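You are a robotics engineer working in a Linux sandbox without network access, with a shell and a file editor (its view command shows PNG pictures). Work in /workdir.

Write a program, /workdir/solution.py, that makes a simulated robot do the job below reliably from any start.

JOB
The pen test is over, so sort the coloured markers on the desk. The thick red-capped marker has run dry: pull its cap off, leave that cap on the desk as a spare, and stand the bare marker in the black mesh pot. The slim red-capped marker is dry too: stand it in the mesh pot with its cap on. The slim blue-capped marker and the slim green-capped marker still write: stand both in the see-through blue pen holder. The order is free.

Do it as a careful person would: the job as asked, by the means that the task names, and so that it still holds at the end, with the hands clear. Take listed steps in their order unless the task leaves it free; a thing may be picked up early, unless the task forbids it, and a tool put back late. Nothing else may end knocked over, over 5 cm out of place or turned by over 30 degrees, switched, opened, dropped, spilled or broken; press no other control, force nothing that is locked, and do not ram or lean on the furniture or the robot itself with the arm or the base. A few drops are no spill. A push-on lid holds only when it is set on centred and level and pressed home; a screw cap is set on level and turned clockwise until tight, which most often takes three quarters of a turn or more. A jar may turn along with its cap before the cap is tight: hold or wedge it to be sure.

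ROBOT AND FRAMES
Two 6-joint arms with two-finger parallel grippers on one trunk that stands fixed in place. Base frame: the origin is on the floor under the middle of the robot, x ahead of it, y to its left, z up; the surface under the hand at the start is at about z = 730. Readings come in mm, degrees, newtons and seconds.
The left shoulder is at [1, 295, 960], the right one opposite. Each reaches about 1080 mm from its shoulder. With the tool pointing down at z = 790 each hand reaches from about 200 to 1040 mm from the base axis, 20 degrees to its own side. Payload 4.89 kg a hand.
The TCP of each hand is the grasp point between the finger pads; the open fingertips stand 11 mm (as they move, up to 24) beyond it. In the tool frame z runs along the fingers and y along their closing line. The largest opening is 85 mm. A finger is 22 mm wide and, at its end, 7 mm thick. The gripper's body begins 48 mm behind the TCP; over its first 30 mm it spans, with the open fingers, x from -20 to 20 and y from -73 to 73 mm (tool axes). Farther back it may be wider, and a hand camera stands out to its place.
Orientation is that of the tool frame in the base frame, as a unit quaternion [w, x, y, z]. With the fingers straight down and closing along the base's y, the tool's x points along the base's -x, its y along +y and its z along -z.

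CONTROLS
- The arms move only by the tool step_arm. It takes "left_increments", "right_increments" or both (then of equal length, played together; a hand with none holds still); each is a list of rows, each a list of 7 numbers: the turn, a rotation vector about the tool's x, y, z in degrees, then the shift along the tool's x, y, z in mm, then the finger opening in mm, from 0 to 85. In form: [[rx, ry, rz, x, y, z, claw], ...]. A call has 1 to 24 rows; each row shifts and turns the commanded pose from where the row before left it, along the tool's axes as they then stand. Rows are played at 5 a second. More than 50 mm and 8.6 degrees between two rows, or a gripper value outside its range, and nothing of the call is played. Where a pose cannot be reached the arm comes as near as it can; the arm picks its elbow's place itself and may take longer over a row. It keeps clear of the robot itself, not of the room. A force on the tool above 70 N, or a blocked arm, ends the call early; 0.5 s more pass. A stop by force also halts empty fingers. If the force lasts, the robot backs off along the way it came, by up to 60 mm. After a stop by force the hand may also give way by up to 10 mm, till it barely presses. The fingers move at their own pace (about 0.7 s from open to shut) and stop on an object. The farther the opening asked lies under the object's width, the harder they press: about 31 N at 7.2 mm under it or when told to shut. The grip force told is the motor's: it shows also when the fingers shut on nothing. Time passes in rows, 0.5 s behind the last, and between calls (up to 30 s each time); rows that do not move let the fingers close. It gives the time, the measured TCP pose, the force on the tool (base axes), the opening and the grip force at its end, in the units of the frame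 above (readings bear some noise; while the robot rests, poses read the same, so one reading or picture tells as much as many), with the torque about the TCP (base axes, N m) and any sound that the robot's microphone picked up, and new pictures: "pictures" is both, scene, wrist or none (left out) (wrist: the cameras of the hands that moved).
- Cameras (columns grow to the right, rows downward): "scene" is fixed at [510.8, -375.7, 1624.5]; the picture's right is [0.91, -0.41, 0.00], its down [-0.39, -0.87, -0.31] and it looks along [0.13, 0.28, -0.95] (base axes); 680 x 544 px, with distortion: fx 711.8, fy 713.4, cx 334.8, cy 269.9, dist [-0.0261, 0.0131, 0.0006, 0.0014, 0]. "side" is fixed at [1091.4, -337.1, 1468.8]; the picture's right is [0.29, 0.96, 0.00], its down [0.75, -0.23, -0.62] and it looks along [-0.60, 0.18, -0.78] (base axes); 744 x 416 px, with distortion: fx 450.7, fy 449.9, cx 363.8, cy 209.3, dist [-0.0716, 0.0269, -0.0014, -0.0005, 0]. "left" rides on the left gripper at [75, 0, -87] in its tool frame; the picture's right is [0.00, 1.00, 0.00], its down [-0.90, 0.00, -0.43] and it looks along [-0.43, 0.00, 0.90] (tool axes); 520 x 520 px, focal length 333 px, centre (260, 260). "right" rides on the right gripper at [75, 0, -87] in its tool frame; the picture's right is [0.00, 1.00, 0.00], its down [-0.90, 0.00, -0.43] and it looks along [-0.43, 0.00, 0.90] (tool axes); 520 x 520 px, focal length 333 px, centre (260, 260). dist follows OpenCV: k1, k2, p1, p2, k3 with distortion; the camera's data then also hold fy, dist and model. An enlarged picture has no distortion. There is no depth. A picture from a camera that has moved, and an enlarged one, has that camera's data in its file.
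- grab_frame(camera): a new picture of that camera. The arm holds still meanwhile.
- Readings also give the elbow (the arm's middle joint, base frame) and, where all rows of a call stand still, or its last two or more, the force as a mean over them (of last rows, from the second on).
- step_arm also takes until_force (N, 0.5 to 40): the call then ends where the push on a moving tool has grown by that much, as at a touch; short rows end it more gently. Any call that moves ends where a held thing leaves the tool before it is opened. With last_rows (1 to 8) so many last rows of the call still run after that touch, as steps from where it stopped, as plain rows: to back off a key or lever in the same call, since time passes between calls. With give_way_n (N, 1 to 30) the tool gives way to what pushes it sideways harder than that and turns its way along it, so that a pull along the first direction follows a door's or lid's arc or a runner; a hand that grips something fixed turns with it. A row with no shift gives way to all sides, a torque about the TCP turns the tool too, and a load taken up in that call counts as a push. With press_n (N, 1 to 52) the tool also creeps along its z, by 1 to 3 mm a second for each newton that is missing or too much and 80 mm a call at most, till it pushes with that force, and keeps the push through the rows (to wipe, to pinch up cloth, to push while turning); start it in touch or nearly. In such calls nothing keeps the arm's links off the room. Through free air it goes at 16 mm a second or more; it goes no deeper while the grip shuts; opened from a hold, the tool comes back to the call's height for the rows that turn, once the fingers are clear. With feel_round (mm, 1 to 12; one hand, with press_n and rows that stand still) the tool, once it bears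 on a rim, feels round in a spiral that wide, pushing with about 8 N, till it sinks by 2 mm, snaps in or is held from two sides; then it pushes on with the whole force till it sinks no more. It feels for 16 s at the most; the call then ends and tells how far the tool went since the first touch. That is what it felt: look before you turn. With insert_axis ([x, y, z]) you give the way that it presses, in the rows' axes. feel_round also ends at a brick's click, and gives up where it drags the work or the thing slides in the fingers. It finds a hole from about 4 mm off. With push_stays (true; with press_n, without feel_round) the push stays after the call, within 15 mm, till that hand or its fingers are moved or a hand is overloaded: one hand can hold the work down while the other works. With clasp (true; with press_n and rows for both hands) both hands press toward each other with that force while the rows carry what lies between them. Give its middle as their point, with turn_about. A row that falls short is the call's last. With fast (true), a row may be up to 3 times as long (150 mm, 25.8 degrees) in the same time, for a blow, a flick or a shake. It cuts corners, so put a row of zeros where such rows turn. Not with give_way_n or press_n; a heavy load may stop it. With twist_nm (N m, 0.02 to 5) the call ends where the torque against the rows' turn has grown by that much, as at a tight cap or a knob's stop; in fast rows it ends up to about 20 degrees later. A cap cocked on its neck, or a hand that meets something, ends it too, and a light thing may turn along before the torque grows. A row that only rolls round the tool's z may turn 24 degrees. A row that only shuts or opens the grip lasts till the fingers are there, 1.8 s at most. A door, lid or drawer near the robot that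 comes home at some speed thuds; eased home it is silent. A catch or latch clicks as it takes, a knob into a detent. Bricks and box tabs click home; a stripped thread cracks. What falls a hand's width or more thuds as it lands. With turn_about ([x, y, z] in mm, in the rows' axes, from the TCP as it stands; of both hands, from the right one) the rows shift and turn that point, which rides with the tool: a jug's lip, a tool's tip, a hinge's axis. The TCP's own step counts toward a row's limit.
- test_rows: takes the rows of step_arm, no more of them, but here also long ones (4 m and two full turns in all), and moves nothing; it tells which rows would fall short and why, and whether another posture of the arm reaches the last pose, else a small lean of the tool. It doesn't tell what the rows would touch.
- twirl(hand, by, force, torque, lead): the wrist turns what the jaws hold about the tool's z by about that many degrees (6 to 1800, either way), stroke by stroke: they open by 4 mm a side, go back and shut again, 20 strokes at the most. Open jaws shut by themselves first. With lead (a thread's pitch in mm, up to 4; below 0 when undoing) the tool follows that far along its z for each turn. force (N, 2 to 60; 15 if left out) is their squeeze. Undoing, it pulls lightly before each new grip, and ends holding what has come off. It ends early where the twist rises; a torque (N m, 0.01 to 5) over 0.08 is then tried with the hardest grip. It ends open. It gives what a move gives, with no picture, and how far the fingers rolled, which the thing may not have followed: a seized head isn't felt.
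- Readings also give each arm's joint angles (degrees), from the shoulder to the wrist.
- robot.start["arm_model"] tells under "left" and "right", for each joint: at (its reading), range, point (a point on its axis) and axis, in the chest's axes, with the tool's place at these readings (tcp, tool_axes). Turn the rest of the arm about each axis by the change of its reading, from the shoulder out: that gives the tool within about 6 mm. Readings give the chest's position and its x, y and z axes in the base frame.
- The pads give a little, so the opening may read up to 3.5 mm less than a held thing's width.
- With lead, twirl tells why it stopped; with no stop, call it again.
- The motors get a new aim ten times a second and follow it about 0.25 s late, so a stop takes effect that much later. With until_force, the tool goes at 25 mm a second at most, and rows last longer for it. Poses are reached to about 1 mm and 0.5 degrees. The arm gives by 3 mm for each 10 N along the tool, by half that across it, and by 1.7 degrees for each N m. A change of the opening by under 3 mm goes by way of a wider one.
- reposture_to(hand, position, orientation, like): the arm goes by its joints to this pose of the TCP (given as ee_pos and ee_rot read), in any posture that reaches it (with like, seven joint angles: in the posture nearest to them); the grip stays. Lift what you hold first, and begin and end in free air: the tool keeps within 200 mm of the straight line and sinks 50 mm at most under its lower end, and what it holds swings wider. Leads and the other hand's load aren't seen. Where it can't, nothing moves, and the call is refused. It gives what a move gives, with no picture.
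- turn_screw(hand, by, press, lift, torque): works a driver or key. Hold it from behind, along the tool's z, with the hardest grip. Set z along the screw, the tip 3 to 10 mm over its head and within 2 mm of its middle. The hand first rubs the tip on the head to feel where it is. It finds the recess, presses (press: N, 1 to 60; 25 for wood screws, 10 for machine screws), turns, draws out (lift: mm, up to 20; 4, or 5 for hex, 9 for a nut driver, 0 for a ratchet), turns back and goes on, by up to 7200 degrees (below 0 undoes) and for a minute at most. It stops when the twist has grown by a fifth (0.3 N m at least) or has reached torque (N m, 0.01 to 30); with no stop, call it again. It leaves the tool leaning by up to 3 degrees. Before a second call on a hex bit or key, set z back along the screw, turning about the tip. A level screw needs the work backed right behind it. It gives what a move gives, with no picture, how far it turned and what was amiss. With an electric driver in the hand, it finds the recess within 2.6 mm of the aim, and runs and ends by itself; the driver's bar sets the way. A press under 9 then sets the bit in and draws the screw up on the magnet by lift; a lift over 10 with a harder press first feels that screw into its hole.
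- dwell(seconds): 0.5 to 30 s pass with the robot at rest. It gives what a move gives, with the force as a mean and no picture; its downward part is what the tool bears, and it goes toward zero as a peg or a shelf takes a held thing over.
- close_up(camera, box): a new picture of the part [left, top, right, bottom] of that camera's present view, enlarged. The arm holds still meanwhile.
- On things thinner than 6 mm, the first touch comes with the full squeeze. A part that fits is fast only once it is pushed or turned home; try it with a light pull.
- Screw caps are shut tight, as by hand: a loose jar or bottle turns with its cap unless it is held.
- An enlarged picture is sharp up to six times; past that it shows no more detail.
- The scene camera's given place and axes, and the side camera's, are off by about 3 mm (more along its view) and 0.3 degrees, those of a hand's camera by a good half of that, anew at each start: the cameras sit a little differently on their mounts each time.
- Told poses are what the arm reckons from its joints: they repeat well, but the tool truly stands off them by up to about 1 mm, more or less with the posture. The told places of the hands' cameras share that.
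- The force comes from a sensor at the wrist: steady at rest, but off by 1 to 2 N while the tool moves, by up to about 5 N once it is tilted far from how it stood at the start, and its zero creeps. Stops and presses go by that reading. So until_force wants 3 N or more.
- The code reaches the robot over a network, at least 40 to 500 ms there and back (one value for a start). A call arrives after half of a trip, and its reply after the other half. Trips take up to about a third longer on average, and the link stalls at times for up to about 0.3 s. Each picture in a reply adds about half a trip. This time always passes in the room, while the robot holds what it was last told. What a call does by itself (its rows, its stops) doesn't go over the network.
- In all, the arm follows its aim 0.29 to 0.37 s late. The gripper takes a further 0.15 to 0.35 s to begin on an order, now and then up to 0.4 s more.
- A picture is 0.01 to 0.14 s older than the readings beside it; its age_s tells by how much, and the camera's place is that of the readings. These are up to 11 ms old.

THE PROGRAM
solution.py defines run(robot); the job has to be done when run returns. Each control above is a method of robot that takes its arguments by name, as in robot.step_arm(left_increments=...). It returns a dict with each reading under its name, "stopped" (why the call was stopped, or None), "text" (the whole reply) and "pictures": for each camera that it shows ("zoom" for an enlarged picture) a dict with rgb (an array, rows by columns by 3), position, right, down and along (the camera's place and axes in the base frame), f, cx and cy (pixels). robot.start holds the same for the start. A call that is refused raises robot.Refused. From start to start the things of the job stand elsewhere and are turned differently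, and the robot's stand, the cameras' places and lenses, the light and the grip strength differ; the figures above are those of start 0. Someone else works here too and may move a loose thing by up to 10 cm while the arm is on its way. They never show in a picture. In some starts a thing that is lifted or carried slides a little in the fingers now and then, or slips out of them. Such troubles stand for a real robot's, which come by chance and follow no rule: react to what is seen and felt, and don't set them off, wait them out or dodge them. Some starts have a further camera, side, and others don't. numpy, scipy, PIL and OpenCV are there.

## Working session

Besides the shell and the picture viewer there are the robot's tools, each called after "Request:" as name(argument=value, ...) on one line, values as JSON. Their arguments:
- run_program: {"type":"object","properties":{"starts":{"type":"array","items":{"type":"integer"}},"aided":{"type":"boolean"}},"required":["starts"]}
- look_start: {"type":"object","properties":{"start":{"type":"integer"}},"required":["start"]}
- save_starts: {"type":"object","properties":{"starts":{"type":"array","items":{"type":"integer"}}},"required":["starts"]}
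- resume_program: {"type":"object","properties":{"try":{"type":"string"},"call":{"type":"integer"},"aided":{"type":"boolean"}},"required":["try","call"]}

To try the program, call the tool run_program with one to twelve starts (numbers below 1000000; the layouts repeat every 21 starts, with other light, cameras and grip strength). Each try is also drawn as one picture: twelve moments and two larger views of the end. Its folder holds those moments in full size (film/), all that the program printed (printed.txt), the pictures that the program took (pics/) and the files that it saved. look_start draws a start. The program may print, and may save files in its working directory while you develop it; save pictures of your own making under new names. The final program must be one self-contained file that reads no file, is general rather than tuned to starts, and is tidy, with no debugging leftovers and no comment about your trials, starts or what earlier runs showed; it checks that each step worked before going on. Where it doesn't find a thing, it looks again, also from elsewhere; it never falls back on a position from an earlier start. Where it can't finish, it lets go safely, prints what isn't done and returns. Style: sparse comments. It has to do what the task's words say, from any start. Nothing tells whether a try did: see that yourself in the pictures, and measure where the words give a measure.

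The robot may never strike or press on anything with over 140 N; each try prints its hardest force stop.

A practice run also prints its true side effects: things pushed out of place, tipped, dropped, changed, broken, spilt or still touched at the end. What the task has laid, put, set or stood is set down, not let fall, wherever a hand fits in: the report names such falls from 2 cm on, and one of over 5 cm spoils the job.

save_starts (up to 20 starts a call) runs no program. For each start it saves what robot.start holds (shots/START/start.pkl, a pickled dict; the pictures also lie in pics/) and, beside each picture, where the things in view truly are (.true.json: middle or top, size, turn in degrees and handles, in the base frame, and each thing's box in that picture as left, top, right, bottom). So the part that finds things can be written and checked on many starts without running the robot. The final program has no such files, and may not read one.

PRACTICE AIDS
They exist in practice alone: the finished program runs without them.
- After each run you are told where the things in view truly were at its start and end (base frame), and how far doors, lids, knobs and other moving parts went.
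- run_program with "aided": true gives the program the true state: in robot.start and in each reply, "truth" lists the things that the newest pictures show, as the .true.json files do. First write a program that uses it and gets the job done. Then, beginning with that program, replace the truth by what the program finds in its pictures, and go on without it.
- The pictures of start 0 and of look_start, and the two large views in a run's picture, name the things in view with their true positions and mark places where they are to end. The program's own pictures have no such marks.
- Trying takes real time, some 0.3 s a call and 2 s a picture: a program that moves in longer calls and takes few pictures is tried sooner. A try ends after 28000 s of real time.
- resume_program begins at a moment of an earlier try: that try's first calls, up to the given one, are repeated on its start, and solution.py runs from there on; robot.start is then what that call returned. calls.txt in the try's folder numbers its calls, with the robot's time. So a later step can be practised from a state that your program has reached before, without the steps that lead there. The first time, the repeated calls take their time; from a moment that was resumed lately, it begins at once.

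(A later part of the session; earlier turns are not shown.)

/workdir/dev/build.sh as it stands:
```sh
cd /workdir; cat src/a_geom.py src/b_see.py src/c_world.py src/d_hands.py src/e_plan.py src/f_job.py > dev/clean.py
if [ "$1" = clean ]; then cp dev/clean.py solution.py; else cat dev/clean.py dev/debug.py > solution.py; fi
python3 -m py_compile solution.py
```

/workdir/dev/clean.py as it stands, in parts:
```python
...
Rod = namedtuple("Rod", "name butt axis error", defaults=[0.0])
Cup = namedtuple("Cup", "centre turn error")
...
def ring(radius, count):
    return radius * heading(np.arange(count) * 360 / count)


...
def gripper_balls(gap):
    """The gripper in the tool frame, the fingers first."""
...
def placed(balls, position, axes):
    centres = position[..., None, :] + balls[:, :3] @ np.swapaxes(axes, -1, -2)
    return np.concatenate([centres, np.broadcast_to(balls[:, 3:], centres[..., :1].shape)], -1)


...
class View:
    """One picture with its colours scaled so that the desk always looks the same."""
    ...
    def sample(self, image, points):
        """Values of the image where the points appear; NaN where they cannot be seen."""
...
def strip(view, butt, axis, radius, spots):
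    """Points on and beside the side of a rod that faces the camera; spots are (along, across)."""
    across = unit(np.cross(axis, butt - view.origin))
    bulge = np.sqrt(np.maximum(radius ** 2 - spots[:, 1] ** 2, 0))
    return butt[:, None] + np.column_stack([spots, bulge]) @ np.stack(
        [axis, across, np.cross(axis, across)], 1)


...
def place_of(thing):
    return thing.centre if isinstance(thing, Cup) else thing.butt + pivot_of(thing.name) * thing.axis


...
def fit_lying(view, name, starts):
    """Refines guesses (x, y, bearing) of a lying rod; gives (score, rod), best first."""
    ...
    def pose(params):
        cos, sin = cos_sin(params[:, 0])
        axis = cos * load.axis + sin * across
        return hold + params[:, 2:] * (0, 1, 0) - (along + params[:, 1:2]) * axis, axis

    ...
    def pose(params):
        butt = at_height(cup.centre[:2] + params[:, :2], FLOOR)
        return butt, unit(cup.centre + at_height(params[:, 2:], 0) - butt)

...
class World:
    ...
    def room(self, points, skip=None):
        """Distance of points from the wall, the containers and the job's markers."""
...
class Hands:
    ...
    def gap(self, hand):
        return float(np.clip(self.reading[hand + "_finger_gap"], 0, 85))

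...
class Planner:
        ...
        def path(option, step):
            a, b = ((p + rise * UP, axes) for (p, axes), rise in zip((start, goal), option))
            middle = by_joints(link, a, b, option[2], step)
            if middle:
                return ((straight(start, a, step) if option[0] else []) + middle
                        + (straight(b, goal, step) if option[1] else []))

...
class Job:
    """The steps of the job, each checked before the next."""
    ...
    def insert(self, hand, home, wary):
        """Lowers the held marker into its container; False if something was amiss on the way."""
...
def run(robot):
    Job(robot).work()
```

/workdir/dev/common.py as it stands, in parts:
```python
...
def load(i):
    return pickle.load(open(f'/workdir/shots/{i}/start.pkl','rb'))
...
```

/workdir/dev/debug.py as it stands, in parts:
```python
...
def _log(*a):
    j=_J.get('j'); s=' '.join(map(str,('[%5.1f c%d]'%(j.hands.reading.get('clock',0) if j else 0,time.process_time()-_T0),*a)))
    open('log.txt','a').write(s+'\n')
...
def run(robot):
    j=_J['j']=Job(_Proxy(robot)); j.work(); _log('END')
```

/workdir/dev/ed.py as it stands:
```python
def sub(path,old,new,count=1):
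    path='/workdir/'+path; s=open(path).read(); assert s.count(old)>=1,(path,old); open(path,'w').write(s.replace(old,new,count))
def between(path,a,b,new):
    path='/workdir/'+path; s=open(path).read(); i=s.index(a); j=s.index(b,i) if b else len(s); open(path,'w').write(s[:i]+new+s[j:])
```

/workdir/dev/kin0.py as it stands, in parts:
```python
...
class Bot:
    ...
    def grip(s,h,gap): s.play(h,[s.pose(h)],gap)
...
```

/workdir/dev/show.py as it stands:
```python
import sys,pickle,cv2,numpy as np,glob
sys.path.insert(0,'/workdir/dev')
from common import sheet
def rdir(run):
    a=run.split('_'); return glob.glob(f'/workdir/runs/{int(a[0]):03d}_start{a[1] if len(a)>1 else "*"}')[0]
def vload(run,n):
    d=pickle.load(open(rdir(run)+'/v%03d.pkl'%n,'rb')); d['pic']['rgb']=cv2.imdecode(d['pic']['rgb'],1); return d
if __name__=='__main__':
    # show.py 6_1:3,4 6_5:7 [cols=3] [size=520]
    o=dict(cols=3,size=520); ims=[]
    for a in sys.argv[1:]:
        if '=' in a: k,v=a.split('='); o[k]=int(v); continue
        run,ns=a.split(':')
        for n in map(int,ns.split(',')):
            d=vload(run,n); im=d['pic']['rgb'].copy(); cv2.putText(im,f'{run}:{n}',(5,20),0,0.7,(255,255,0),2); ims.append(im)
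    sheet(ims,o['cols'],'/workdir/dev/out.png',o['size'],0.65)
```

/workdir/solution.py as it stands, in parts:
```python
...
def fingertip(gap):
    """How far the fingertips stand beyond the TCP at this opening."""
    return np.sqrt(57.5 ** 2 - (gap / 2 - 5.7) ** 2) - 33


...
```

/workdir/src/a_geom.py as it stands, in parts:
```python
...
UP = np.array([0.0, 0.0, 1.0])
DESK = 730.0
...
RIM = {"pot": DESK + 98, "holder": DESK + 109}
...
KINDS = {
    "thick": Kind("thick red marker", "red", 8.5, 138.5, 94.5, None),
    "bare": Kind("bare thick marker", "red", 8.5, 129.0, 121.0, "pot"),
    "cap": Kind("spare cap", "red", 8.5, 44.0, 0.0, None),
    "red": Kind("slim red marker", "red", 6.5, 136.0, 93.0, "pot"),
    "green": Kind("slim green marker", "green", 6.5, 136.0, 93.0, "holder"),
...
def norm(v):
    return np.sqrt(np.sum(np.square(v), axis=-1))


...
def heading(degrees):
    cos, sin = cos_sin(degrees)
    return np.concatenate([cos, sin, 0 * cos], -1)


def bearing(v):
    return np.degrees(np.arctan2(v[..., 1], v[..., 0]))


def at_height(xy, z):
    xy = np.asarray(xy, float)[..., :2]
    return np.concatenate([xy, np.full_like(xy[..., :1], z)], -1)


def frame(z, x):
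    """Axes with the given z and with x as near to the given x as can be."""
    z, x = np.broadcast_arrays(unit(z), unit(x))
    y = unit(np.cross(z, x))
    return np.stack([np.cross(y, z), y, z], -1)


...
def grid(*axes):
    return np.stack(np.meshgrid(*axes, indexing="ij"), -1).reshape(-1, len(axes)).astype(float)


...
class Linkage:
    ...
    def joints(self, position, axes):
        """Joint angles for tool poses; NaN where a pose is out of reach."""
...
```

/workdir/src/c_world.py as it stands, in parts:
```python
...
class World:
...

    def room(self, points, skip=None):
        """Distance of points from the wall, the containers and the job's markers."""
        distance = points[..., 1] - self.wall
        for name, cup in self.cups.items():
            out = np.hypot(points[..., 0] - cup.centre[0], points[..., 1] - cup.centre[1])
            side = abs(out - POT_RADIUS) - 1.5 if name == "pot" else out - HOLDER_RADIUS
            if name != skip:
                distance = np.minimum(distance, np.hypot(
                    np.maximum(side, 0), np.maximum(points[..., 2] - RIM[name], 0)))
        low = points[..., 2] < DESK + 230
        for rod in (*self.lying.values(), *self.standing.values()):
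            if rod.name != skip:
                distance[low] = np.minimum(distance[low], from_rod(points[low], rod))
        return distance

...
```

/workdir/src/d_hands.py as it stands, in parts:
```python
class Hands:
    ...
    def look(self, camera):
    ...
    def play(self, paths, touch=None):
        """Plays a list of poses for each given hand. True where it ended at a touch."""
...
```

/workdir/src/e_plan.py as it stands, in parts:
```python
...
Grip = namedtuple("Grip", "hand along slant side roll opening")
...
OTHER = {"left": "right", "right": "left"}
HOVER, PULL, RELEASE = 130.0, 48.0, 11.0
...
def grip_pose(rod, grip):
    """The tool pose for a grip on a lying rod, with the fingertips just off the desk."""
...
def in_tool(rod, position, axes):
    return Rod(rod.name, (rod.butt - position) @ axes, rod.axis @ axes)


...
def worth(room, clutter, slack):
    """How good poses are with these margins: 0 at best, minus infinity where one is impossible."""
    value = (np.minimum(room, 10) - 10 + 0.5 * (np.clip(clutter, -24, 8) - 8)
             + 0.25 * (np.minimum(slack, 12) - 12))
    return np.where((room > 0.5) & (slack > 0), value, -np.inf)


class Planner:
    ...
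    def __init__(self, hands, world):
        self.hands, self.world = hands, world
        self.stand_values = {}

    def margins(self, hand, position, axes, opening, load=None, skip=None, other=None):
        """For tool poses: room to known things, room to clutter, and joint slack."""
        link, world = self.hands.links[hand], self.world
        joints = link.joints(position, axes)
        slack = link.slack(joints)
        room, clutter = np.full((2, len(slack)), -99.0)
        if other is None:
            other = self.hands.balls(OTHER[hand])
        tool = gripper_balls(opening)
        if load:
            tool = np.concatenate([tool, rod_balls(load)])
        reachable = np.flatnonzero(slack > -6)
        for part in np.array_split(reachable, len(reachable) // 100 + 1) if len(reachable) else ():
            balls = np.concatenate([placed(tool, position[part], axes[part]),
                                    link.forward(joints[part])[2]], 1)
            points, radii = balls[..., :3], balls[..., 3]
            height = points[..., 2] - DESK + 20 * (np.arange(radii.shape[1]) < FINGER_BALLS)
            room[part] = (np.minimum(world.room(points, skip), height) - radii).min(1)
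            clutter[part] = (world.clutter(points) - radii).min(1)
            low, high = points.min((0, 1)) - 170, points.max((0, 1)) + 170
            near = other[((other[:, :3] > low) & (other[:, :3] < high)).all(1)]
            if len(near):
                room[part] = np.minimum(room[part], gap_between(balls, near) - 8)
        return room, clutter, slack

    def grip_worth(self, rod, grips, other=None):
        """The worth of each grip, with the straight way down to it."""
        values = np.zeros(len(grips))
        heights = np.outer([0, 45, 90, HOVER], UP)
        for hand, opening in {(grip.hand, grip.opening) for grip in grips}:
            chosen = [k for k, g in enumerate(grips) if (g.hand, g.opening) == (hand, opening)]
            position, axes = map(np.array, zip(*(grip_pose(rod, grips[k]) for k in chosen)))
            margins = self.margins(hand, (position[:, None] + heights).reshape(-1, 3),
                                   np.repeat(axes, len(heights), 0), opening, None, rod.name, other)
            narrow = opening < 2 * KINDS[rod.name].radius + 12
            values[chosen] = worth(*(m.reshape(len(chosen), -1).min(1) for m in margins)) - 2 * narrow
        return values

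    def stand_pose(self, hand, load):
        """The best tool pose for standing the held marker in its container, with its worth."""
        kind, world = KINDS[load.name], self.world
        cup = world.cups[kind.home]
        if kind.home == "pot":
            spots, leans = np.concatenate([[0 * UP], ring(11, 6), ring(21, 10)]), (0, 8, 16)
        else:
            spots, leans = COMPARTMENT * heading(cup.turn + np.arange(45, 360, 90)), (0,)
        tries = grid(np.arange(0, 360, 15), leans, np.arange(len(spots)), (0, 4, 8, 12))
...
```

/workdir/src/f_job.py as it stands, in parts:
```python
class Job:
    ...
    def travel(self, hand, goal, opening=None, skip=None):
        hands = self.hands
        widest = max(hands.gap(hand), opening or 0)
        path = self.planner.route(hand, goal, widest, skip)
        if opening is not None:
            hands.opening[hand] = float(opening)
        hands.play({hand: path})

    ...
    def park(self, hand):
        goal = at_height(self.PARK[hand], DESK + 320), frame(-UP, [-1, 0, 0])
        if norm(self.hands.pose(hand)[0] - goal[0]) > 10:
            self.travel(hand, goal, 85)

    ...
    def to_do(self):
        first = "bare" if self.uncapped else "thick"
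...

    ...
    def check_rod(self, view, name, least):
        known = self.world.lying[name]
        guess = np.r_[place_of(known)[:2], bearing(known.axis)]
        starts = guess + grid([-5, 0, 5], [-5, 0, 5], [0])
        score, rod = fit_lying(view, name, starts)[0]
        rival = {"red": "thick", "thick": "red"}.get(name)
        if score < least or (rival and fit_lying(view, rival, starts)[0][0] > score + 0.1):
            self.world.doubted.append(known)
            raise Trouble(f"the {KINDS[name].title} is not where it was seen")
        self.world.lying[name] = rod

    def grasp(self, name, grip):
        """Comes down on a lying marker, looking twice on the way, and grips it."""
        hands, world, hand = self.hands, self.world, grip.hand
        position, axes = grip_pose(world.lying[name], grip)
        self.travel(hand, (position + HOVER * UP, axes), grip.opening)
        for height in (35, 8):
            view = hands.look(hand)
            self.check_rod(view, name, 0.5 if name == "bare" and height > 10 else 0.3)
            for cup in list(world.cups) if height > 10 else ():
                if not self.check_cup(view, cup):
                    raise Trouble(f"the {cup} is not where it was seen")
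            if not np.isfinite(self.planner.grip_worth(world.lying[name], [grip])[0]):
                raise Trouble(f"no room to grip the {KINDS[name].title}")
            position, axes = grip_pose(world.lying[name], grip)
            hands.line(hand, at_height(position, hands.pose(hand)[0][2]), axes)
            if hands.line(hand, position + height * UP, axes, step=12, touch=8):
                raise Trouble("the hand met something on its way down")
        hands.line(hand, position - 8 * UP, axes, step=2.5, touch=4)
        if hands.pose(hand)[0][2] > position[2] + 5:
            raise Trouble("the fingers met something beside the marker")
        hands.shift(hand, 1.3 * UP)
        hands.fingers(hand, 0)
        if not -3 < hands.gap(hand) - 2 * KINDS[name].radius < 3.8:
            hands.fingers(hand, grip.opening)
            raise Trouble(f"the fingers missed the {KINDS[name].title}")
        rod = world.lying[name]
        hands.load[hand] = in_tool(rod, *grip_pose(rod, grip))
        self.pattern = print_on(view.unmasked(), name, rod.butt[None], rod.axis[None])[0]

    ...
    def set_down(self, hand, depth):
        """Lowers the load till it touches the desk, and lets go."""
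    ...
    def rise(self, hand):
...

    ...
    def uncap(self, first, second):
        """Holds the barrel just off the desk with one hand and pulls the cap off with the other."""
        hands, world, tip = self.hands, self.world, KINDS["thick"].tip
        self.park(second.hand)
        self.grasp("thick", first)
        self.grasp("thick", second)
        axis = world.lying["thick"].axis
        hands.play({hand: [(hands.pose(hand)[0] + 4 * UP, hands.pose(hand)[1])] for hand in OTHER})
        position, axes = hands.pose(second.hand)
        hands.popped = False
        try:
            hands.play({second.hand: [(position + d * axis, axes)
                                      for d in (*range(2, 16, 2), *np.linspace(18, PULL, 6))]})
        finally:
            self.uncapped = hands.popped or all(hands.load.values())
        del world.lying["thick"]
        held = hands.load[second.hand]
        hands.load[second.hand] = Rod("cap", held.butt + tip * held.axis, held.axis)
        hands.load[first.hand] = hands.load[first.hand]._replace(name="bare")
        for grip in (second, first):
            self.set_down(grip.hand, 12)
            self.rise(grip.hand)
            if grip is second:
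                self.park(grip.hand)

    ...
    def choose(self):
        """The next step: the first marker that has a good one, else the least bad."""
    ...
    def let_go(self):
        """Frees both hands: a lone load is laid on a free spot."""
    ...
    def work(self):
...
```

```bash
cd /workdir; cat > dev/rp.py <<'EOF'
# replay helper: job from a trouble dump
import sys,pickle; sys.path.insert(0,'/workdir/dev')
from clean import *
from show import vload, rdir
import common
np.set_printoptions(precision=1,suppress=True,linewidth=200)
class R:
    Refused=RuntimeError
def tjob(run,n):
    r=R(); r.start=common.load(int(run.split('_')[1])%21 if int(run.split('_')[1])>=40 else int(run.split('_')[1]))
    d=pickle.load(open(rdir(run)+'/t%02d.pkl'%n,'rb'))
    job=Job(r); w=job.world
    w.__dict__.update(d['world']); w.to_clutter=w.to_clutter.astype(float); w.to_unknown=w.to_unknown.astype(float)
    w.lying={k:Rod(*v) for k,v in w.lying.items()}; w.standing={k:Rod(*v) for k,v in w.standing.items()}; w.cups={k:Cup(*v) for k,v in w.cups.items()}
    w.doubted=[Rod(*v) for v in w.doubted]
    job.hands.reading=d['reading']; job.hands.opening=d['opening']; job.hands.load={k:v and Rod(*v) for k,v in d['load'].items()}
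    job.uncapped=d['uncapped']; job.stood=d['stood']
    return job
def V(run,n):
    d=vload(run,n); v=View(d['pic'],d['on_hand'],d['balls'],d['gain']); v.d=d; return v
EOF
cat > dev/t9.py <<'EOF'
from rp import *
job=tjob('9_9',2); h=job.hands
p,a=h.pose('right'); print(p,a, h.gap('right'), h.reading['right_ft_force'],h.reading['right_ft_torque'])
print(job.world.cups, job.world.standing)
d=vload('9_9',30)
for t in d['truth']: print(t['name'],{k:v for k,v in t.items() if k not in('name','box')})
g=gripper_balls(h.gap('right')); b=placed(g,p,a)
r=job.world.room(b[:,:3],'red')-b[:,3]
for k in np.argsort(r)[:8]: print(k,g[k],b[k],r[k].round(1))
c=job.world.cups['pot'].centre
print('pot in tool', (c-p)@a)
rim=c+ring(38.5,24); t=(rim-p)@a; print(t)
EOF
cd dev; python3 t9.py; python3 show.py 9_9:30,23,51,52 cols=2 size=600
```

```text
[ 749.3 -249.6  804.4] [[-0.7  0.   0.7]
 [ 0.   1.  -0. ]
 [-0.7  0.  -0.7]] 21.7 [-2.8, -3.3, 0.2] [0.34, -0.27, 0.36]
{'pot': Cup(centre=array([ 769. , -180.5,  828. ]), turn=np.float64(0.0), error=np.float64(2.491625036697653)), 'holder': Cup(centre=array([ 901.8, -236. ,  839. ]), turn=np.float64(37.4236275), error=np.float64(2.9274926687682408))} {'bare': Rod(name='bare', butt=array([ 771.5, -164.8,  734. ]), axis=array([ 0. , -0.1,  1. ]), error=0.0)}
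red ink slim permanent marker {'centre': [745.0, -250.0, 737.0], 'size': [13.0, 13.0, 127.0], 'yaw': -90.0, 'tilt': 90, 'foot_top_z': [727.0, 746.0]}
reject pot {'top': [767.0, -178.0, 734.0], 'size': [55.0, 55.0], 'yaw': -180.0}
green ink slim permanent marker {'centre': [655.0, -268.0, 737.0], 'size': [13.0, 13.0, 127.0], 'yaw': -90.0, 'tilt': 90, 'foot_top_z': [730.0, 743.0]}
pen holder {'top': [899.0, -235.0, 734.0], 'size': [57.0, 57.0], 'yaw': 180.0}
blue ink slim permanent marker {'centre': [725.0, -430.0, 737.0], 'size': [13.0, 13.0, 127.0], 'yaw': -90.0, 'tilt': 90, 'foot_top_z': [730.0, 743.0]}
red ink permanent marker {'centre': [771.0, -180.0, 798.0], 'size': [17.0, 17.0, 129.0], 'yaw': -71.0, 'tilt': 0, 'foot_top_z': [734.0, 863.0]}
desk top {'top': [770.0, 21.0, 730.0], 'size': [690.0, 1288.0], 'yaw': 180.0}
mesh pen pot {'centre': [767.0, -178.0, 779.0], 'size': [80.0, 80.0, 98.0], 'yaw': -180.0, 'tilt': 0, 'foot_top_z': [730.0, 828.0]}
slim permanent marker cap {'centre': [706.0, -268.0, 737.0], 'size': [15.0, 13.0, 43.0], 'yaw': -90.0, 'tilt': 90, 'foot_top_z': [730.0, 743.0]}
slim permanent marker cap {'centre': [796.0, -251.0, 736.0], 'size': [15.0, 13.0, 43.0], 'yaw': -90.0, 'tilt': 90, 'foot_top_z': [726.0, 746.0]}
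pen holder {'centre': [899.0, -235.0, 784.0], 'size': [89.0, 89.0, 109.0], 'yaw': 180.0, 'tilt': 0, 'foot_top_z': [730.0, 839.0]}
permanent marker cap {'centre': [625.0, -160.0, 738.0], 'size': [19.0, 17.0, 44.0], 'yaw': -151.0, 'tilt': 90, 'foot_top_z': [726.0, 750.0]}
curled top note {'centre': [887.0, -372.0, 759.0], 'corners': [[848.0, -396.0, 736.0], [932.0, -375.0, 736.0], [927.0, -354.0, 748.0], [843.0, -375.0, 748.0]], 'top_z': 790.0, 'own_corners': [[930.0, -367.0, 790.0], [846.0, -387.0, 790.0], [848.0, -396.0, 736.0], [932.0, -375.0, 736.0]], 'lies_open': 0.37}
sticky note pad {'centre': [882.0, -352.0, 733.0], 'size': [86.0, 72.0, 6.0], 'yaw': -166.0, 'tilt': 0, 'foot_top_z': [730.0, 735.0]}
click pen {'centre': [880.0, -363.0, 740.0], 'size': [12.0, 10.0, 128.0], 'yaw': 104.0, 'tilt': 90, 'foot_top_z': [734.0, 746.0]}
slim permanent marker cap {'centre': [776.0, -431.0, 737.0], 'size': [15.0, 13.0, 43.0], 'yaw': -90.0, 'tilt': 90, 'foot_top_z': [730.0, 743.0]}
72 [ -7.   30.9 -21.7   7.5] [ 739.  -218.7  824.8    7.5] 1.1
73 [ -7.   36.3 -31.4   7.5] [ 732.2 -213.3  831.5    7.5] 2.4
62 [ 0.  18.9 13.3  5.5] [ 758.9 -230.8  795.1    5.5] 5.8
63 [ 0.  19.2  5.6  5.5] [ 753.4 -230.4  800.5    5.5] 6.8
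83 [  7.   30.9 -21.7   7.5] [ 729.2 -218.6  814.8    7.5] 7.6
74 [ -7.   41.8 -41.    7.5] [ 725.4 -207.8  838.3    7.5] 7.9
64 [ 0.  19.5 -2.1  5.5] [ 748.  -230.1  805.9    5.5] 8.3
84 [  7.   36.3 -31.4   7.5] [ 722.4 -213.1  821.6    7.5] 9.4
pot in tool [-30.1  69.3  -2.8]
[[-57.2  69.6  24.5]
 [-56.2  79.5  23.6]
 [-53.4  88.8  20.8]
 [-49.1  96.7  16.4]
 [-43.4 102.8  10.8]
 [-36.9 106.5   4.1]
 [-29.8 107.8  -2.9]
 [-22.8 106.4 -10. ]
 [-16.3 102.5 -16.6]
 [-10.8  96.3 -22.2]
 [ -6.5  88.3 -26.6]
 [ -3.9  79.  -29.3]
 [ -3.   69.  -30.2]
 [ -4.   59.  -29.2]
 [ -6.8  49.8 -26.5]
 [-11.2  41.8 -22.1]
 [-16.8  35.8 -16.4]
 [-23.4  32.   -9.8]
 [-30.4  30.8  -2.7]
 [-37.4  32.2   4.4]
 [-43.9  36.1  11. ]
 [-49.5  42.2  16.6]
 [-53.7  50.3  20.9]
 [-56.4  59.6  23.6]]
```

View /workdir/dev/out.png

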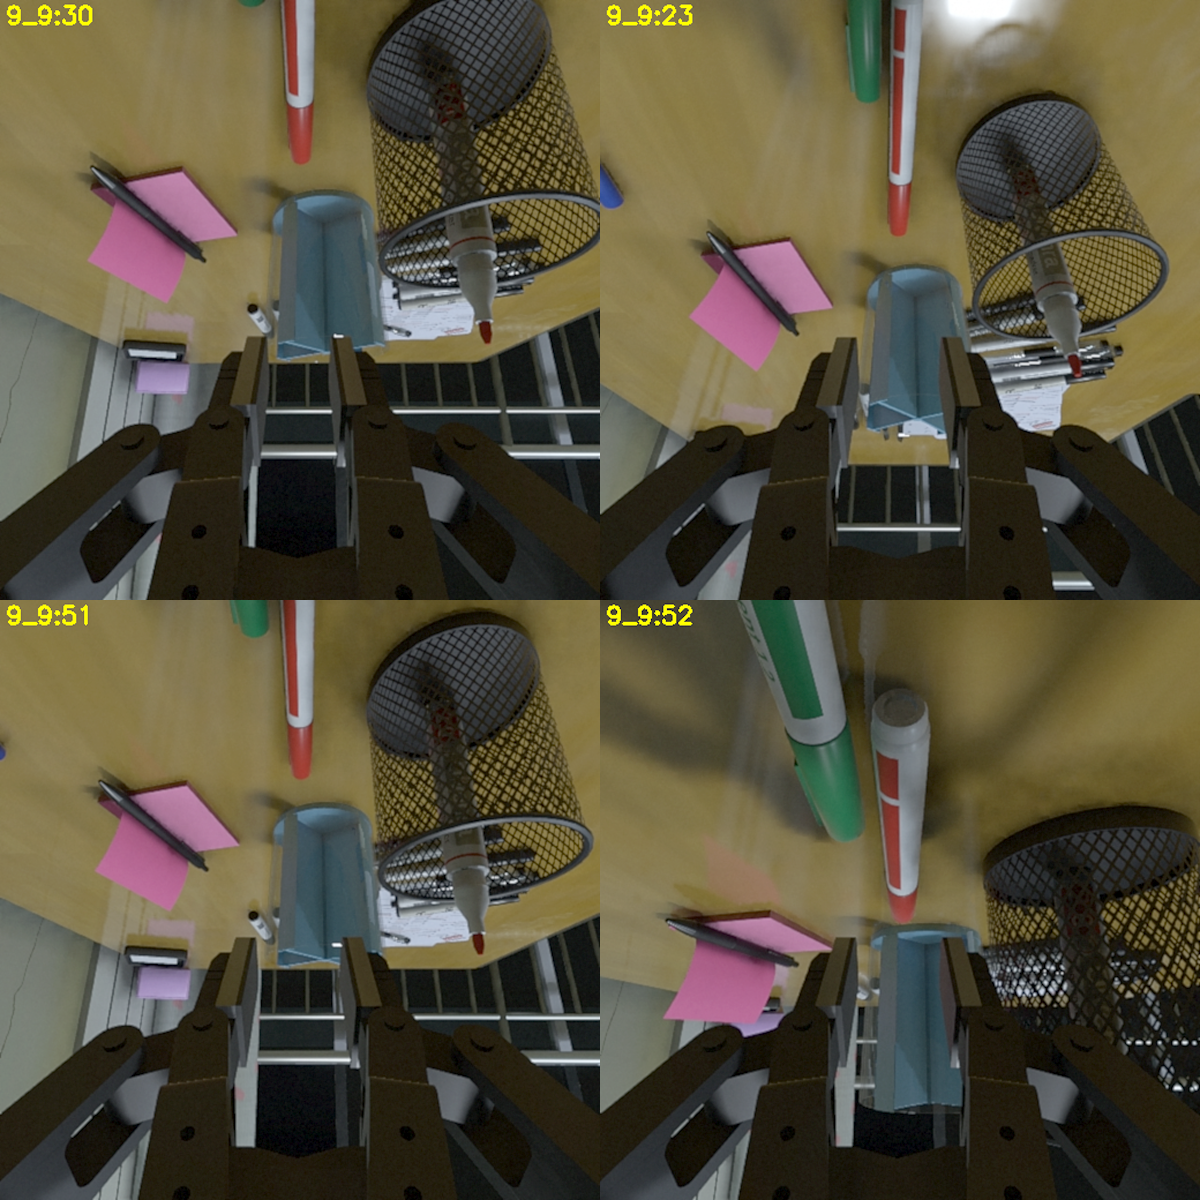

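```bash
cd /workdir; cat dev/ed.py; grep -h "heard=" runs/00[69]_*/log.txt | sed 's/.*heard=//' | sort | uniq -c; grep -B3 -A1 TROUBLE runs/009_start6/log.txt runs/009_start17/log.txt | cut -c1-200; grep -h choose runs/00[69]_*/log.txt | grep -v None | awk '{for(i=1;i<=NF;i++) if($i=="choose") print $(i+1),$(i+2)}' | tr -d '(' | sort -n | head -40 | tr '\n' ';'
```

```text
def sub(path,old,new,count=1):
    path='/workdir/'+path; s=open(path).read(); assert s.count(old)>=1,(path,old); open(path,'w').write(s.replace(old,new,count))
def between(path,a,b,new):
    path='/workdir/'+path; s=open(path).read(); i=s.index(a); j=s.index(b,i) if b else len(s); open(path,'w').write(s[:i]+new+s[j:])
     12 pop
runs/009_start6/log.txt-[ 46.2 c5] choose (0.00 uncap (G(right s40 sl118 sd1 r0 o33) G(left s111 sl60 sd1 r0 o33)))
runs/009_start6/log.txt-[ 49.0 c5] fit_lying V9(0.35 thick(b[517.7 -14.8 738.5] a60.6/0.0 e3.0))
runs/009_start6/log.txt-[ 49.0 c5] fit_lying V9(0.47 red(b[520.6 -12.6 736.5] a60.4/0.0 e3.0))
runs/009_start6/log.txt:[ 49.0 c5] TROUBLE the thick red marker is not where it was seen | None | None [509.9, 240.2, 1049.7] [528.9, 6.1, 887.3] 85.3 32.8 ['run', 'work', 'uncap', 'grasp', 'check_rod
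runs/009_start6/log.txt-[ 63.5 c8] survey cup([ 665.7 -126.8] t0.0 e2.7) cup([ 965.9 -337.4] t6.4 e3.4) thick(b[520.6 -13.5 738.5] a61.6/0.0 e3.1) red(b[ 634.4 -197.   736.5] a0.2/0.0 e3.4) green(b[ 5
--
runs/009_start17/log.txt-[ 21.9 c4] find_cup V7holder(0.03 cup([ 920.4 -343.6] t13.8 e19.2))
runs/009_start17/log.txt-[ 28.9 c4] fit_lying V8(0.41 thick(b[555.7 -19.1 738.5] a-0.4/0.0 e3.6))
runs/009_start17/log.txt-[ 28.9 c4] fit_lying V8(0.51 red(b[564.2 -18.3 736.5] a-0.4/0.0 e3.7))
runs/009_start17/log.txt:[ 28.9 c4] TROUBLE the thick red marker is not where it was seen | None | None [617.3, -19.5, 791.4] [509.2, -329.9, 1049.6] 33.2 85.1 ['work', 'shift', 'pick', 'grasp', 'chec
runs/009_start17/log.txt-[ 45.5 c7] survey cup([790.8  90.3] t0.0 e2.5) cup([ 925.9 -352.1] t89.9 e3.1) thick(b[563.2 -17.4 738.5] a-0.4/0.0 e2.6) red(b[ 582.8 -196.3  736.5] a-1.6/0.0 e2.7) green(b[ 
-16.50 shift;-14.89 shift;-12.00 shift;-11.82 shift;-11.25 shift;-11.15 shift;-9.60 shift;-8.21 shift;-8.04 stand;-7.37 stand;-7.10 stand;-7.10 stand;-4.47 stand;-4.44 stand;-4.29 stand;-3.98 shift;-3.75 shift;-3.56 shift;-3.14 stand;-2.88 shift;-2.87 shift;-2.80 shift;-2.69 stand;-2.59 stand;-2.59 stand;-2.55 stand;-2.53 stand;-2.51 stand;-2.16 stand;-2.12 stand;-2.11 stand;-2.10 shift;-2.10 stand;-1.97 shift;-1.96 shift;-1.76 stand;-1.75 shift;-1.69 stand;-1.68 stand;-1.60 stand;
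```

```bash
cd /workdir; grep -h "fit_lying" runs/009_*/log.txt | sed 's/.*V[0-9]*(//' | awk '{split($2,a,"("); print a[1],$1}' > /tmp/s.txt; python3 - <<'EOF'
import glob,re
rows=[]
for f in glob.glob('/workdir/runs/009_*/log.txt'):
    L=[l for l in open(f) if 'fit_lying' in l]
    prev=None
    for l in L:
        m=re.search(r'V(\d+)\(([-\d.]+) (\w+)',l); v,s,n=int(m[1]),float(m[2]),m[3]
        if prev and prev[0]==v: rows[-1].append(s)
        else: rows.append([f.split('_')[-1].split('/')[0],v,n,s])
        prev=(v,)
for n in ('thick','bare','red','green','blue'):
    r=sorted([x for x in rows if x[2]==n],key=lambda x:x[3]); print(n,len(r),r[:6])
EOF
cd dev; python3 show.py 9_6:9 9_17:8 cols=2 size=600
```

```text
thick 75 [['start6', 9, 'thick', 0.35, 0.47], ['start6', 16, 'thick', 0.35, 0.45], ['start14', 9, 'thick', 0.36, 0.39], ['start6', 17, 'thick', 0.39, 0.33], ['start17', 8, 'thick', 0.41, 0.51], ['start17', 18, 'thick', 0.42, 0.46]]
bare 24 [['start9', 14, 'bare', 0.6], ['start6', 21, 'bare', 0.6], ['start7', 14, 'bare', 0.66], ['start16', 14, 'bare', 0.7], ['start12', 14, 'bare', 0.71], ['start13', 14, 'bare', 0.77]]
red 48 [['start9', 52, 'red', 0.64, 0.2], ['start9', 53, 'red', 0.7, 0.3], ['start9', 54, 'red', 0.72, 0.3], ['start10', 24, 'red', 0.72, 0.23], ['start6', 30, 'red', 0.73, 0.29], ['start7', 24, 'red', 0.74, 0.34]]
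green 30 [['start9', 65, 'green', 0.63], ['start9', 66, 'green', 0.7], ['start12', 36, 'green', 0.7], ['start6', 41, 'green', 0.71], ['start9', 64, 'green', 0.74], ['start8', 36, 'green', 0.74]]
blue 24 [['start6', 51, 'blue', 0.62], ['start14', 46, 'blue', 0.72], ['start9', 76, 'blue', 0.78], ['start13', 46, 'blue', 0.79], ['start8', 47, 'blue', 0.79], ['start10', 46, 'blue', 0.79]]
```

View /workdir/dev/out.png

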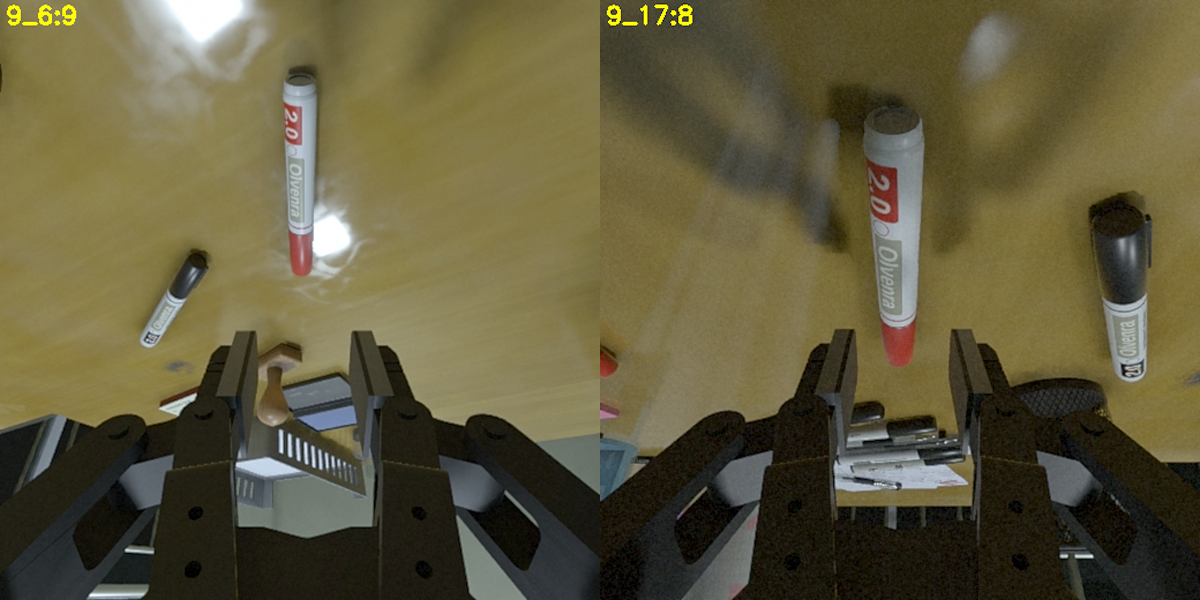

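```bash
cd /workdir/dev; cat > t10.py <<'EOF'
from rp import *
ims=[]
for run,n in (('9_6',9),('9_6',16),('9_14',9),('9_17',8),('9_17',18),('9_6',17)):
    v=V(run,n); known=Rod(*v.d['lying']['thick'])
    guess=np.r_[place_of(known)[:2],bearing(known.axis)]
    s,rod=fit_lying(v,'thick',guess+grid([-5,0,5],[-5,0,5],[0]))[0]
    t=[t for t in v.d['truth'] if t['name']=='red ink permanent marker'][0]
    print(run,n,round(s,2),rod.butt+64.5*rod.axis,t['centre'])
    al=np.arange(-10,150,0.5); ac=np.arange(-16,16,0.25)
    pts=strip(v,rod.butt[None],rod.axis[None],8.5,grid(al,ac))
    im=v.sample(v.rgb,pts).reshape(len(al),len(ac),3); r=v.sample(v.red,pts).reshape(len(al),len(ac)); w=v.sample(v.white,pts).reshape(len(al),len(ac))
    row=np.hstack([np.nan_to_num(im)*1.3,np.nan_to_num(np.dstack([r+w,w,w]))*255]).clip(0,255).astype(np.uint8)
    for a in(-8.5,8.5): row[::4,int((a+16)*4)]=(0,255,0); row[::4,128+int((a+16)*4)]=(0,255,0)
    for a in(0,94.5,138.5): row[int((a+10)*2),::4]=(0,255,0)
    ims.append(row)
cv2.imwrite('out.png',cv2.resize(np.hstack(ims)[...,::-1],None,fx=1,fy=2))
EOF
python3 t10.py
```

```text
9_6 9 0.35 [549.4  41.4 738.5] [550.0, 39.0, 738.0]
9_6 16 0.35 [549.4  41.1 738.5] [550.0, 39.0, 738.0]
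9_14 9 0.36 [545.5  32.9 738.5] [547.0, 34.0, 738.0]
9_17 8 0.41 [620.2 -19.7 738.5] [625.0, -22.0, 738.0]
9_17 18 0.42 [ 596.7 -107.7  738.5] [604.0, -110.0, 738.0]
9_6 17 0.39 [546.6  36.6 738.5] [550.0, 39.0, 738.0]
```

View /workdir/dev/out.png

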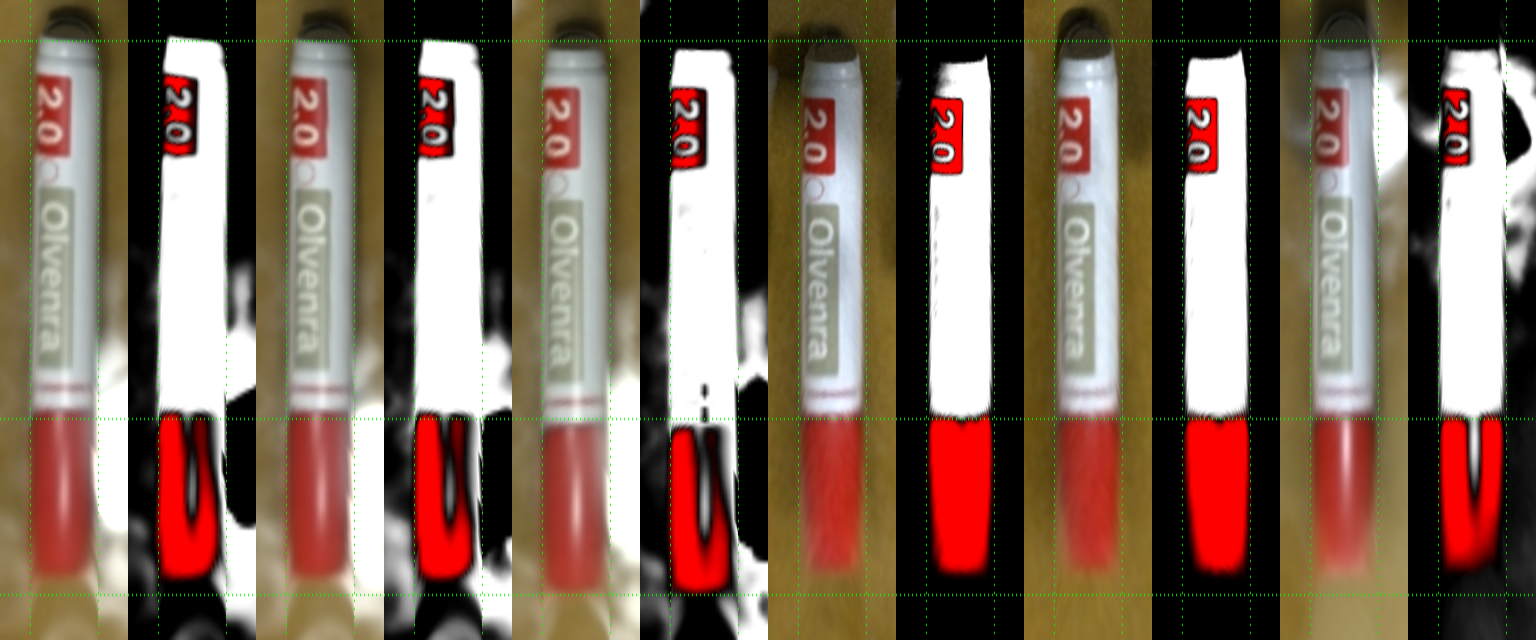

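```bash
cd /workdir; cp -r src dev/src_v1; python3 - <<'EOF'
import sys; sys.path.insert(0,'dev')
from ed import *
sub('src/f_job.py','> score + 0.1):','> score + 0.25):')
sub('src/f_job.py','0.5 if name == "bare" and height > 10 else 0.3)','{"bare": 0.5 if height > 10 else 0.3, "thick": 0.2}.get(name, 0.3))')
# container margin
sub('src/c_world.py','def room(self, points, skip=None):\n        """Distance of points from the wall, the containers and the job\'s markers."""','def room(self, points, skip=None, pad=0.0):\n        """Distance of points from the wall, the job\'s markers and the containers, less a pad."""')
sub('src/c_world.py','np.maximum(side, 0), np.maximum(points[..., 2] - RIM[name], 0)))','np.maximum(side, 0), np.maximum(points[..., 2] - RIM[name], 0)) - pad)')
sub('src/e_plan.py','load=None, skip=None, other=None):','load=None, skip=None, other=None, pad=0.0):')
sub('src/e_plan.py','world.room(points, skip), height)','world.room(points, skip, pad), height)')
between('src/e_plan.py','    def grip_worth(','    def stand_pose(','''    def grip_worth(self, rod, grips, other=None, leeway=0.0):
        """The worth of each grip, with the straight way down to it."""
        values = np.zeros(len(grips))
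        for hand, opening in {(grip.hand, grip.opening) for grip in grips}:
            chosen = np.flatnonzero([(grip.hand, grip.opening) == (hand, opening) for grip in grips])
            position, axes = map(np.array, zip(*(grip_pose(rod, grips[k]) for k in chosen)))
            value = np.zeros(len(chosen))
            for heights in ((0, HOVER), (12, 24, 36, 48, 60, 75, 90, 110)):
                left = np.flatnonzero(np.isfinite(value))
                poses = ((position[left, None] + np.outer(heights, UP)).reshape(-1, 3),
                         np.repeat(axes[left], len(heights), 0))
                room, *rest = self.margins(hand, *poses, opening, None, rod.name, other, pad=3.0)
                value[left] = np.minimum(
                    value[left], worth(room + leeway, *rest).reshape(-1, len(heights)).min(1))
            for place, pointing in self.snags:
                value -= 5 * ((norm(position - place) < 15) & (axes[..., 2] @ pointing > 0.95))
            values[chosen] = value - 2 * (opening < 2 * KINDS[rod.name].radius + 12)
        return values

''')
sub('src/e_plan.py','        self.stand_values = {}\n','        self.stand_values = {}\n        self.snags = []\n')
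sub('src/f_job.py','''        self.travel(hand, (position + HOVER * UP, axes), grip.opening)
        for height in (35, 8):
            view = hands.look(hand)
            self.check_rod(view, name, {"bare": 0.5 if height > 10 else 0.3, "thick": 0.2}.get(name, 0.3))
''','''        self.planner.snags.append((position, axes[:, 2]))
        self.travel(hand, (position + HOVER * UP, axes), grip.opening)
        for height in (35, 8):
            view = hands.look(hand)
            self.check_rod(view, name, 0.2 if name == "thick" else 0.3 + 0.2 * (name == "bare" and height > 10))
''')
sub('src/f_job.py','[grip])[0]):','[grip], leeway=2)[0]):')
sub('src/f_job.py','''        rod = world.lying[name]
        hands.load[hand] = in_tool''','''        self.planner.snags.pop()
        rod = world.lying[name]
        hands.load[hand] = in_tool''')
between('src/f_job.py','''        hands.popped = False
''','''        del world.lying["thick"]''','''        hands.popped = False
        try:
            hands.play({second.hand: [(position + d * axis, axes)
                                      for d in (*range(2, 16, 2), *np.linspace(18, PULL, 6))]})
        except Trouble:
            self.uncapped = hands.popped
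            raise
        self.uncapped = True
''')
EOF
sed -n '/def choose/,$p' src/f_job.py
```

```text
    def choose(self):
        """The next step: the first marker that has a good one, else the least bad."""
        self.planner.stand_values = {}
        plans = [Plan(-np.inf, None, ())]
        for hand in OTHER:
            self.park(hand)
        for name in self.to_do():
            rod, home = self.world.lying.get(name), KINDS[name].home
            if rod is None or (home and home not in self.world.cups):
                continue
            plan = self.planner.next_step(rod)
            if plan.value < -9:
                shift = self.planner.shifting(rod)
                plan = shift if shift.value > plan.value + 3 else plan
            if plan.value > -22:
                return plan
            plans.append(plan)
        return max(plans, key=lambda plan: plan.value)

    def let_go(self):
        """Frees both hands: a lone load is laid on a free spot."""
        hands = self.hands
        shared = all(hands.load.values()) or "thick" in self.world.lying
        for hand, load in hands.load.items():
            if load and load.name in ("thick", "cap") and shared:
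                self.set_down(hand, 12)
            elif load:
                self.rise(hand)
                self.lay(hand, self.planner.lay_pose(hand, load))
        for hand in OTHER:
            if hands.pose(hand)[0][2] < DESK + HOVER + 60:
                hands.fingers(hand, np.clip(hands.gap(hand), 24, 34))
                self.rise(hand)

    def work(self):
        fresh, sure = False, False
        for _ in range(40):
            try:
                if not sure:
                    self.let_go()
                    self.survey()
                    fresh = sure = True
                plan = self.choose()
                if plan.action:
                    fresh = False
                    getattr(self, plan.action)(*plan.arguments)
                elif fresh:
                    break
                else:
                    sure = False
            except (Trouble, self.robot.Refused) as trouble:
                print("Looking again:", trouble)
                sure = False
        for name in self.to_do():
            print("Not done:", KINDS[name].title)


def run(robot):
    Job(robot).work()
```

```bash
cd /workdir; python3 - <<'EOF'
import sys; sys.path.insert(0,'dev')
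from ed import *
sub('src/f_job.py','''            if plan.value > -22:
                return plan
''','''            if name == "red" and "bare" not in self.stood:
                # The bare marker goes in more easily while the pot is empty.
                plan = plan._replace(value=plan.value - 14)
            if plan.value > -8:
                return plan
''')
between('src/f_job.py','''        for name in self.to_do():
            print("Not done''',None,'''
    def finish(self):
        """Leaves the hands empty and clear, and tells what is not done."""
        hands = self.hands
        with suppress(Trouble, self.robot.Refused):
            self.let_go()
        for hand in OTHER:
            with suppress(Trouble, self.robot.Refused):
                if hands.load[hand]:
                    self.set_down(hand, hands.pose(hand)[0][2] - DESK)
                    self.rise(hand)
                self.park(hand)
        for name in self.to_do():
            print("Not done:", KINDS[name].title)


def run(robot):
    job = Job(robot)
    try:
        job.work()
    finally:
        job.finish()
''')
sub('dev/debug.py',"j.work(); _log('END')","j.work(); j.finish(); _log('END')")
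EOF
sh dev/build.sh; cat > dev/t11.py <<'EOF'
from rp import *
import time
job=tjob('9_9',1); job.park=lambda h:None
def setpose(job,h,p,a):
    rd=job.hands.reading=dict(job.hands.reading); rd[h+'_ee_pos']=p; x,y,z,w=Rotation.from_matrix(a).as_quat(); rd[h+'_ee_rot']=[w,x,y,z]
    rd[h+'_joint angles']=np.insert(job.hands.links[h].joints(p,a),2,0); rd[h+'_finger_gap']=85
for h in OTHER: setpose(job,h,at_height(job.PARK[h],DESK+320),frame(-UP,[-1,0,0]))
t=time.time(); print(job.choose(),time.time()-t)
g=job.world.lying.pop('green'); job.stood.add('green'); b=job.world.lying.pop('blue'); job.stood.add('blue')
t=time.time(); print(job.choose(),time.time()-t)
# bare with red in the pot
pot=job.world.cups['pot'].centre
rod=Rod('bare',np.array([550,-20,738.5]),heading(-60.))
for lean in (10,20,32):
  out=[]
  for az in range(0,360,45):
    ax=np.cos(np.radians(lean))*UP+np.sin(np.radians(lean))*heading(float(az)); top=pot+31*heading(float(az)); butt=top-ax*(94/ax[2])
    job.world.standing={'red':Rod('red',butt,ax)}
    out.append(max(job.planner.stand_pose('right',in_tool(rod,*grip_pose(rod,Grip('right',83,sl,1,0,33))))[0] for sl in (45,52)))
  print(lean,np.round(out,1))
EOF
cd dev; python3 t11.py
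```

```text
Plan(value=np.float64(-2.111772944139873), action='shift', arguments=(Grip(hand='right', along=np.float64(60.0), slant=np.float64(120.0), side=np.float64(1.0), roll=np.float64(0.0), opening=np.float64(29.0)), Rod(name='green', butt=array([ 550.9, -413.6,  736.5]), axis=array([0.9, 0.5, 0. ]), error=0.0))) 4.5313880443573
Plan(value=np.float64(-3.1913197548794683), action='shift', arguments=(Grip(hand='right', along=np.float64(50.0), slant=np.float64(120.0), side=np.float64(1.0), roll=np.float64(0.0), opening=np.float64(29.0)), Rod(name='red', butt=array([ 550.5, -412.8,  736.5]), axis=array([0.9, 0.5, 0. ]), error=0.0))) 2.0379583835601807
10 [-4.  -4.  -4.4 -4.  -5.5 -4.  -4.4 -4. ]
20 [-7.5 -8.1 -7.4 -8.1 -8.  -8.3 -7.4 -8.1]
32 [-14.7 -15.1 -12.5 -11.7 -14.7 -11.7 -12.5 -15.1]
```

```bash
cd /workdir; cat > dev/faults.py <<'EOF'

# ---- development only: wrong beliefs
_F=set(); _rng=np.random.default_rng(int(abs(1000*0+1)))
def _once(k):
    if k in _F: return False
    _F.add(k); _log('FAULT',k); return True
def _away(job,name,d):
    c=job.world.cups[name]; other=[v for k,v in job.world.cups.items() if k!=name][0]
    for _ in range(50):
        n=c.centre+d*heading(_rng.uniform(0,360))
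        if norm(n-other.centre)>95 and n[0]<950: break
    job.world.cups[name]=c._replace(centre=n); _log('believed',name,n)
_sv=Job.survey
def _survey(self):
    _sv(self)
    if _once('thick'):
        global _rng; _rng=np.random.default_rng(int(self.world.cups['pot'].centre[0]))
        r=self.world.lying['thick']; self.world.lying['thick']=r._replace(butt=r.butt+(-45,35,0),axis=heading(bearing(r.axis)+20))
Job.survey=_survey
_sh=Job.see_home
def _see_home(self,hand,home,near):
    load=self.hands.load[hand]
    if load and load.name=='bare' and _once('pot before'): _away(self,'pot',70)
    if load and load.name=='blue' and _once('slide'):
        R=Rotation.from_rotvec([0,14,0],degrees=True).as_matrix(); c=fingertip(13)*UP-8*UP
        self.hands.load[hand]=Rod(load.name,c+R@(load.butt-c)-6*(R@load.axis),R@load.axis)
    r=_sh(self,hand,home,near)
    if load and load.name=='green' and _once('holder after'): _away(self,'holder',25)
    if load and load.name=='red' and _once('pot after'): _away(self,'pot',55)
    return r
Job.see_home=_see_home
_gr=Job.grasp
def _grasp(self,name,grip):
    if name=='blue' and _once('blue small'):
        r=self.world.lying[name]; self.world.lying[name]=r._replace(butt=r.butt+(-10,14,0),axis=heading(bearing(r.axis)-8))
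    if name=='bare' and _once('bare small'):
        r=self.world.lying[name]; self.world.lying[name]=r._replace(butt=r.butt+16*np.cross(UP,r.axis))
    _gr(self,name,grip)
Job.grasp=_grasp
EOF
sh dev/build.sh; cat dev/faults.py >> solution.py; python3 -m py_compile solution.py
```

```text
(no output)
```

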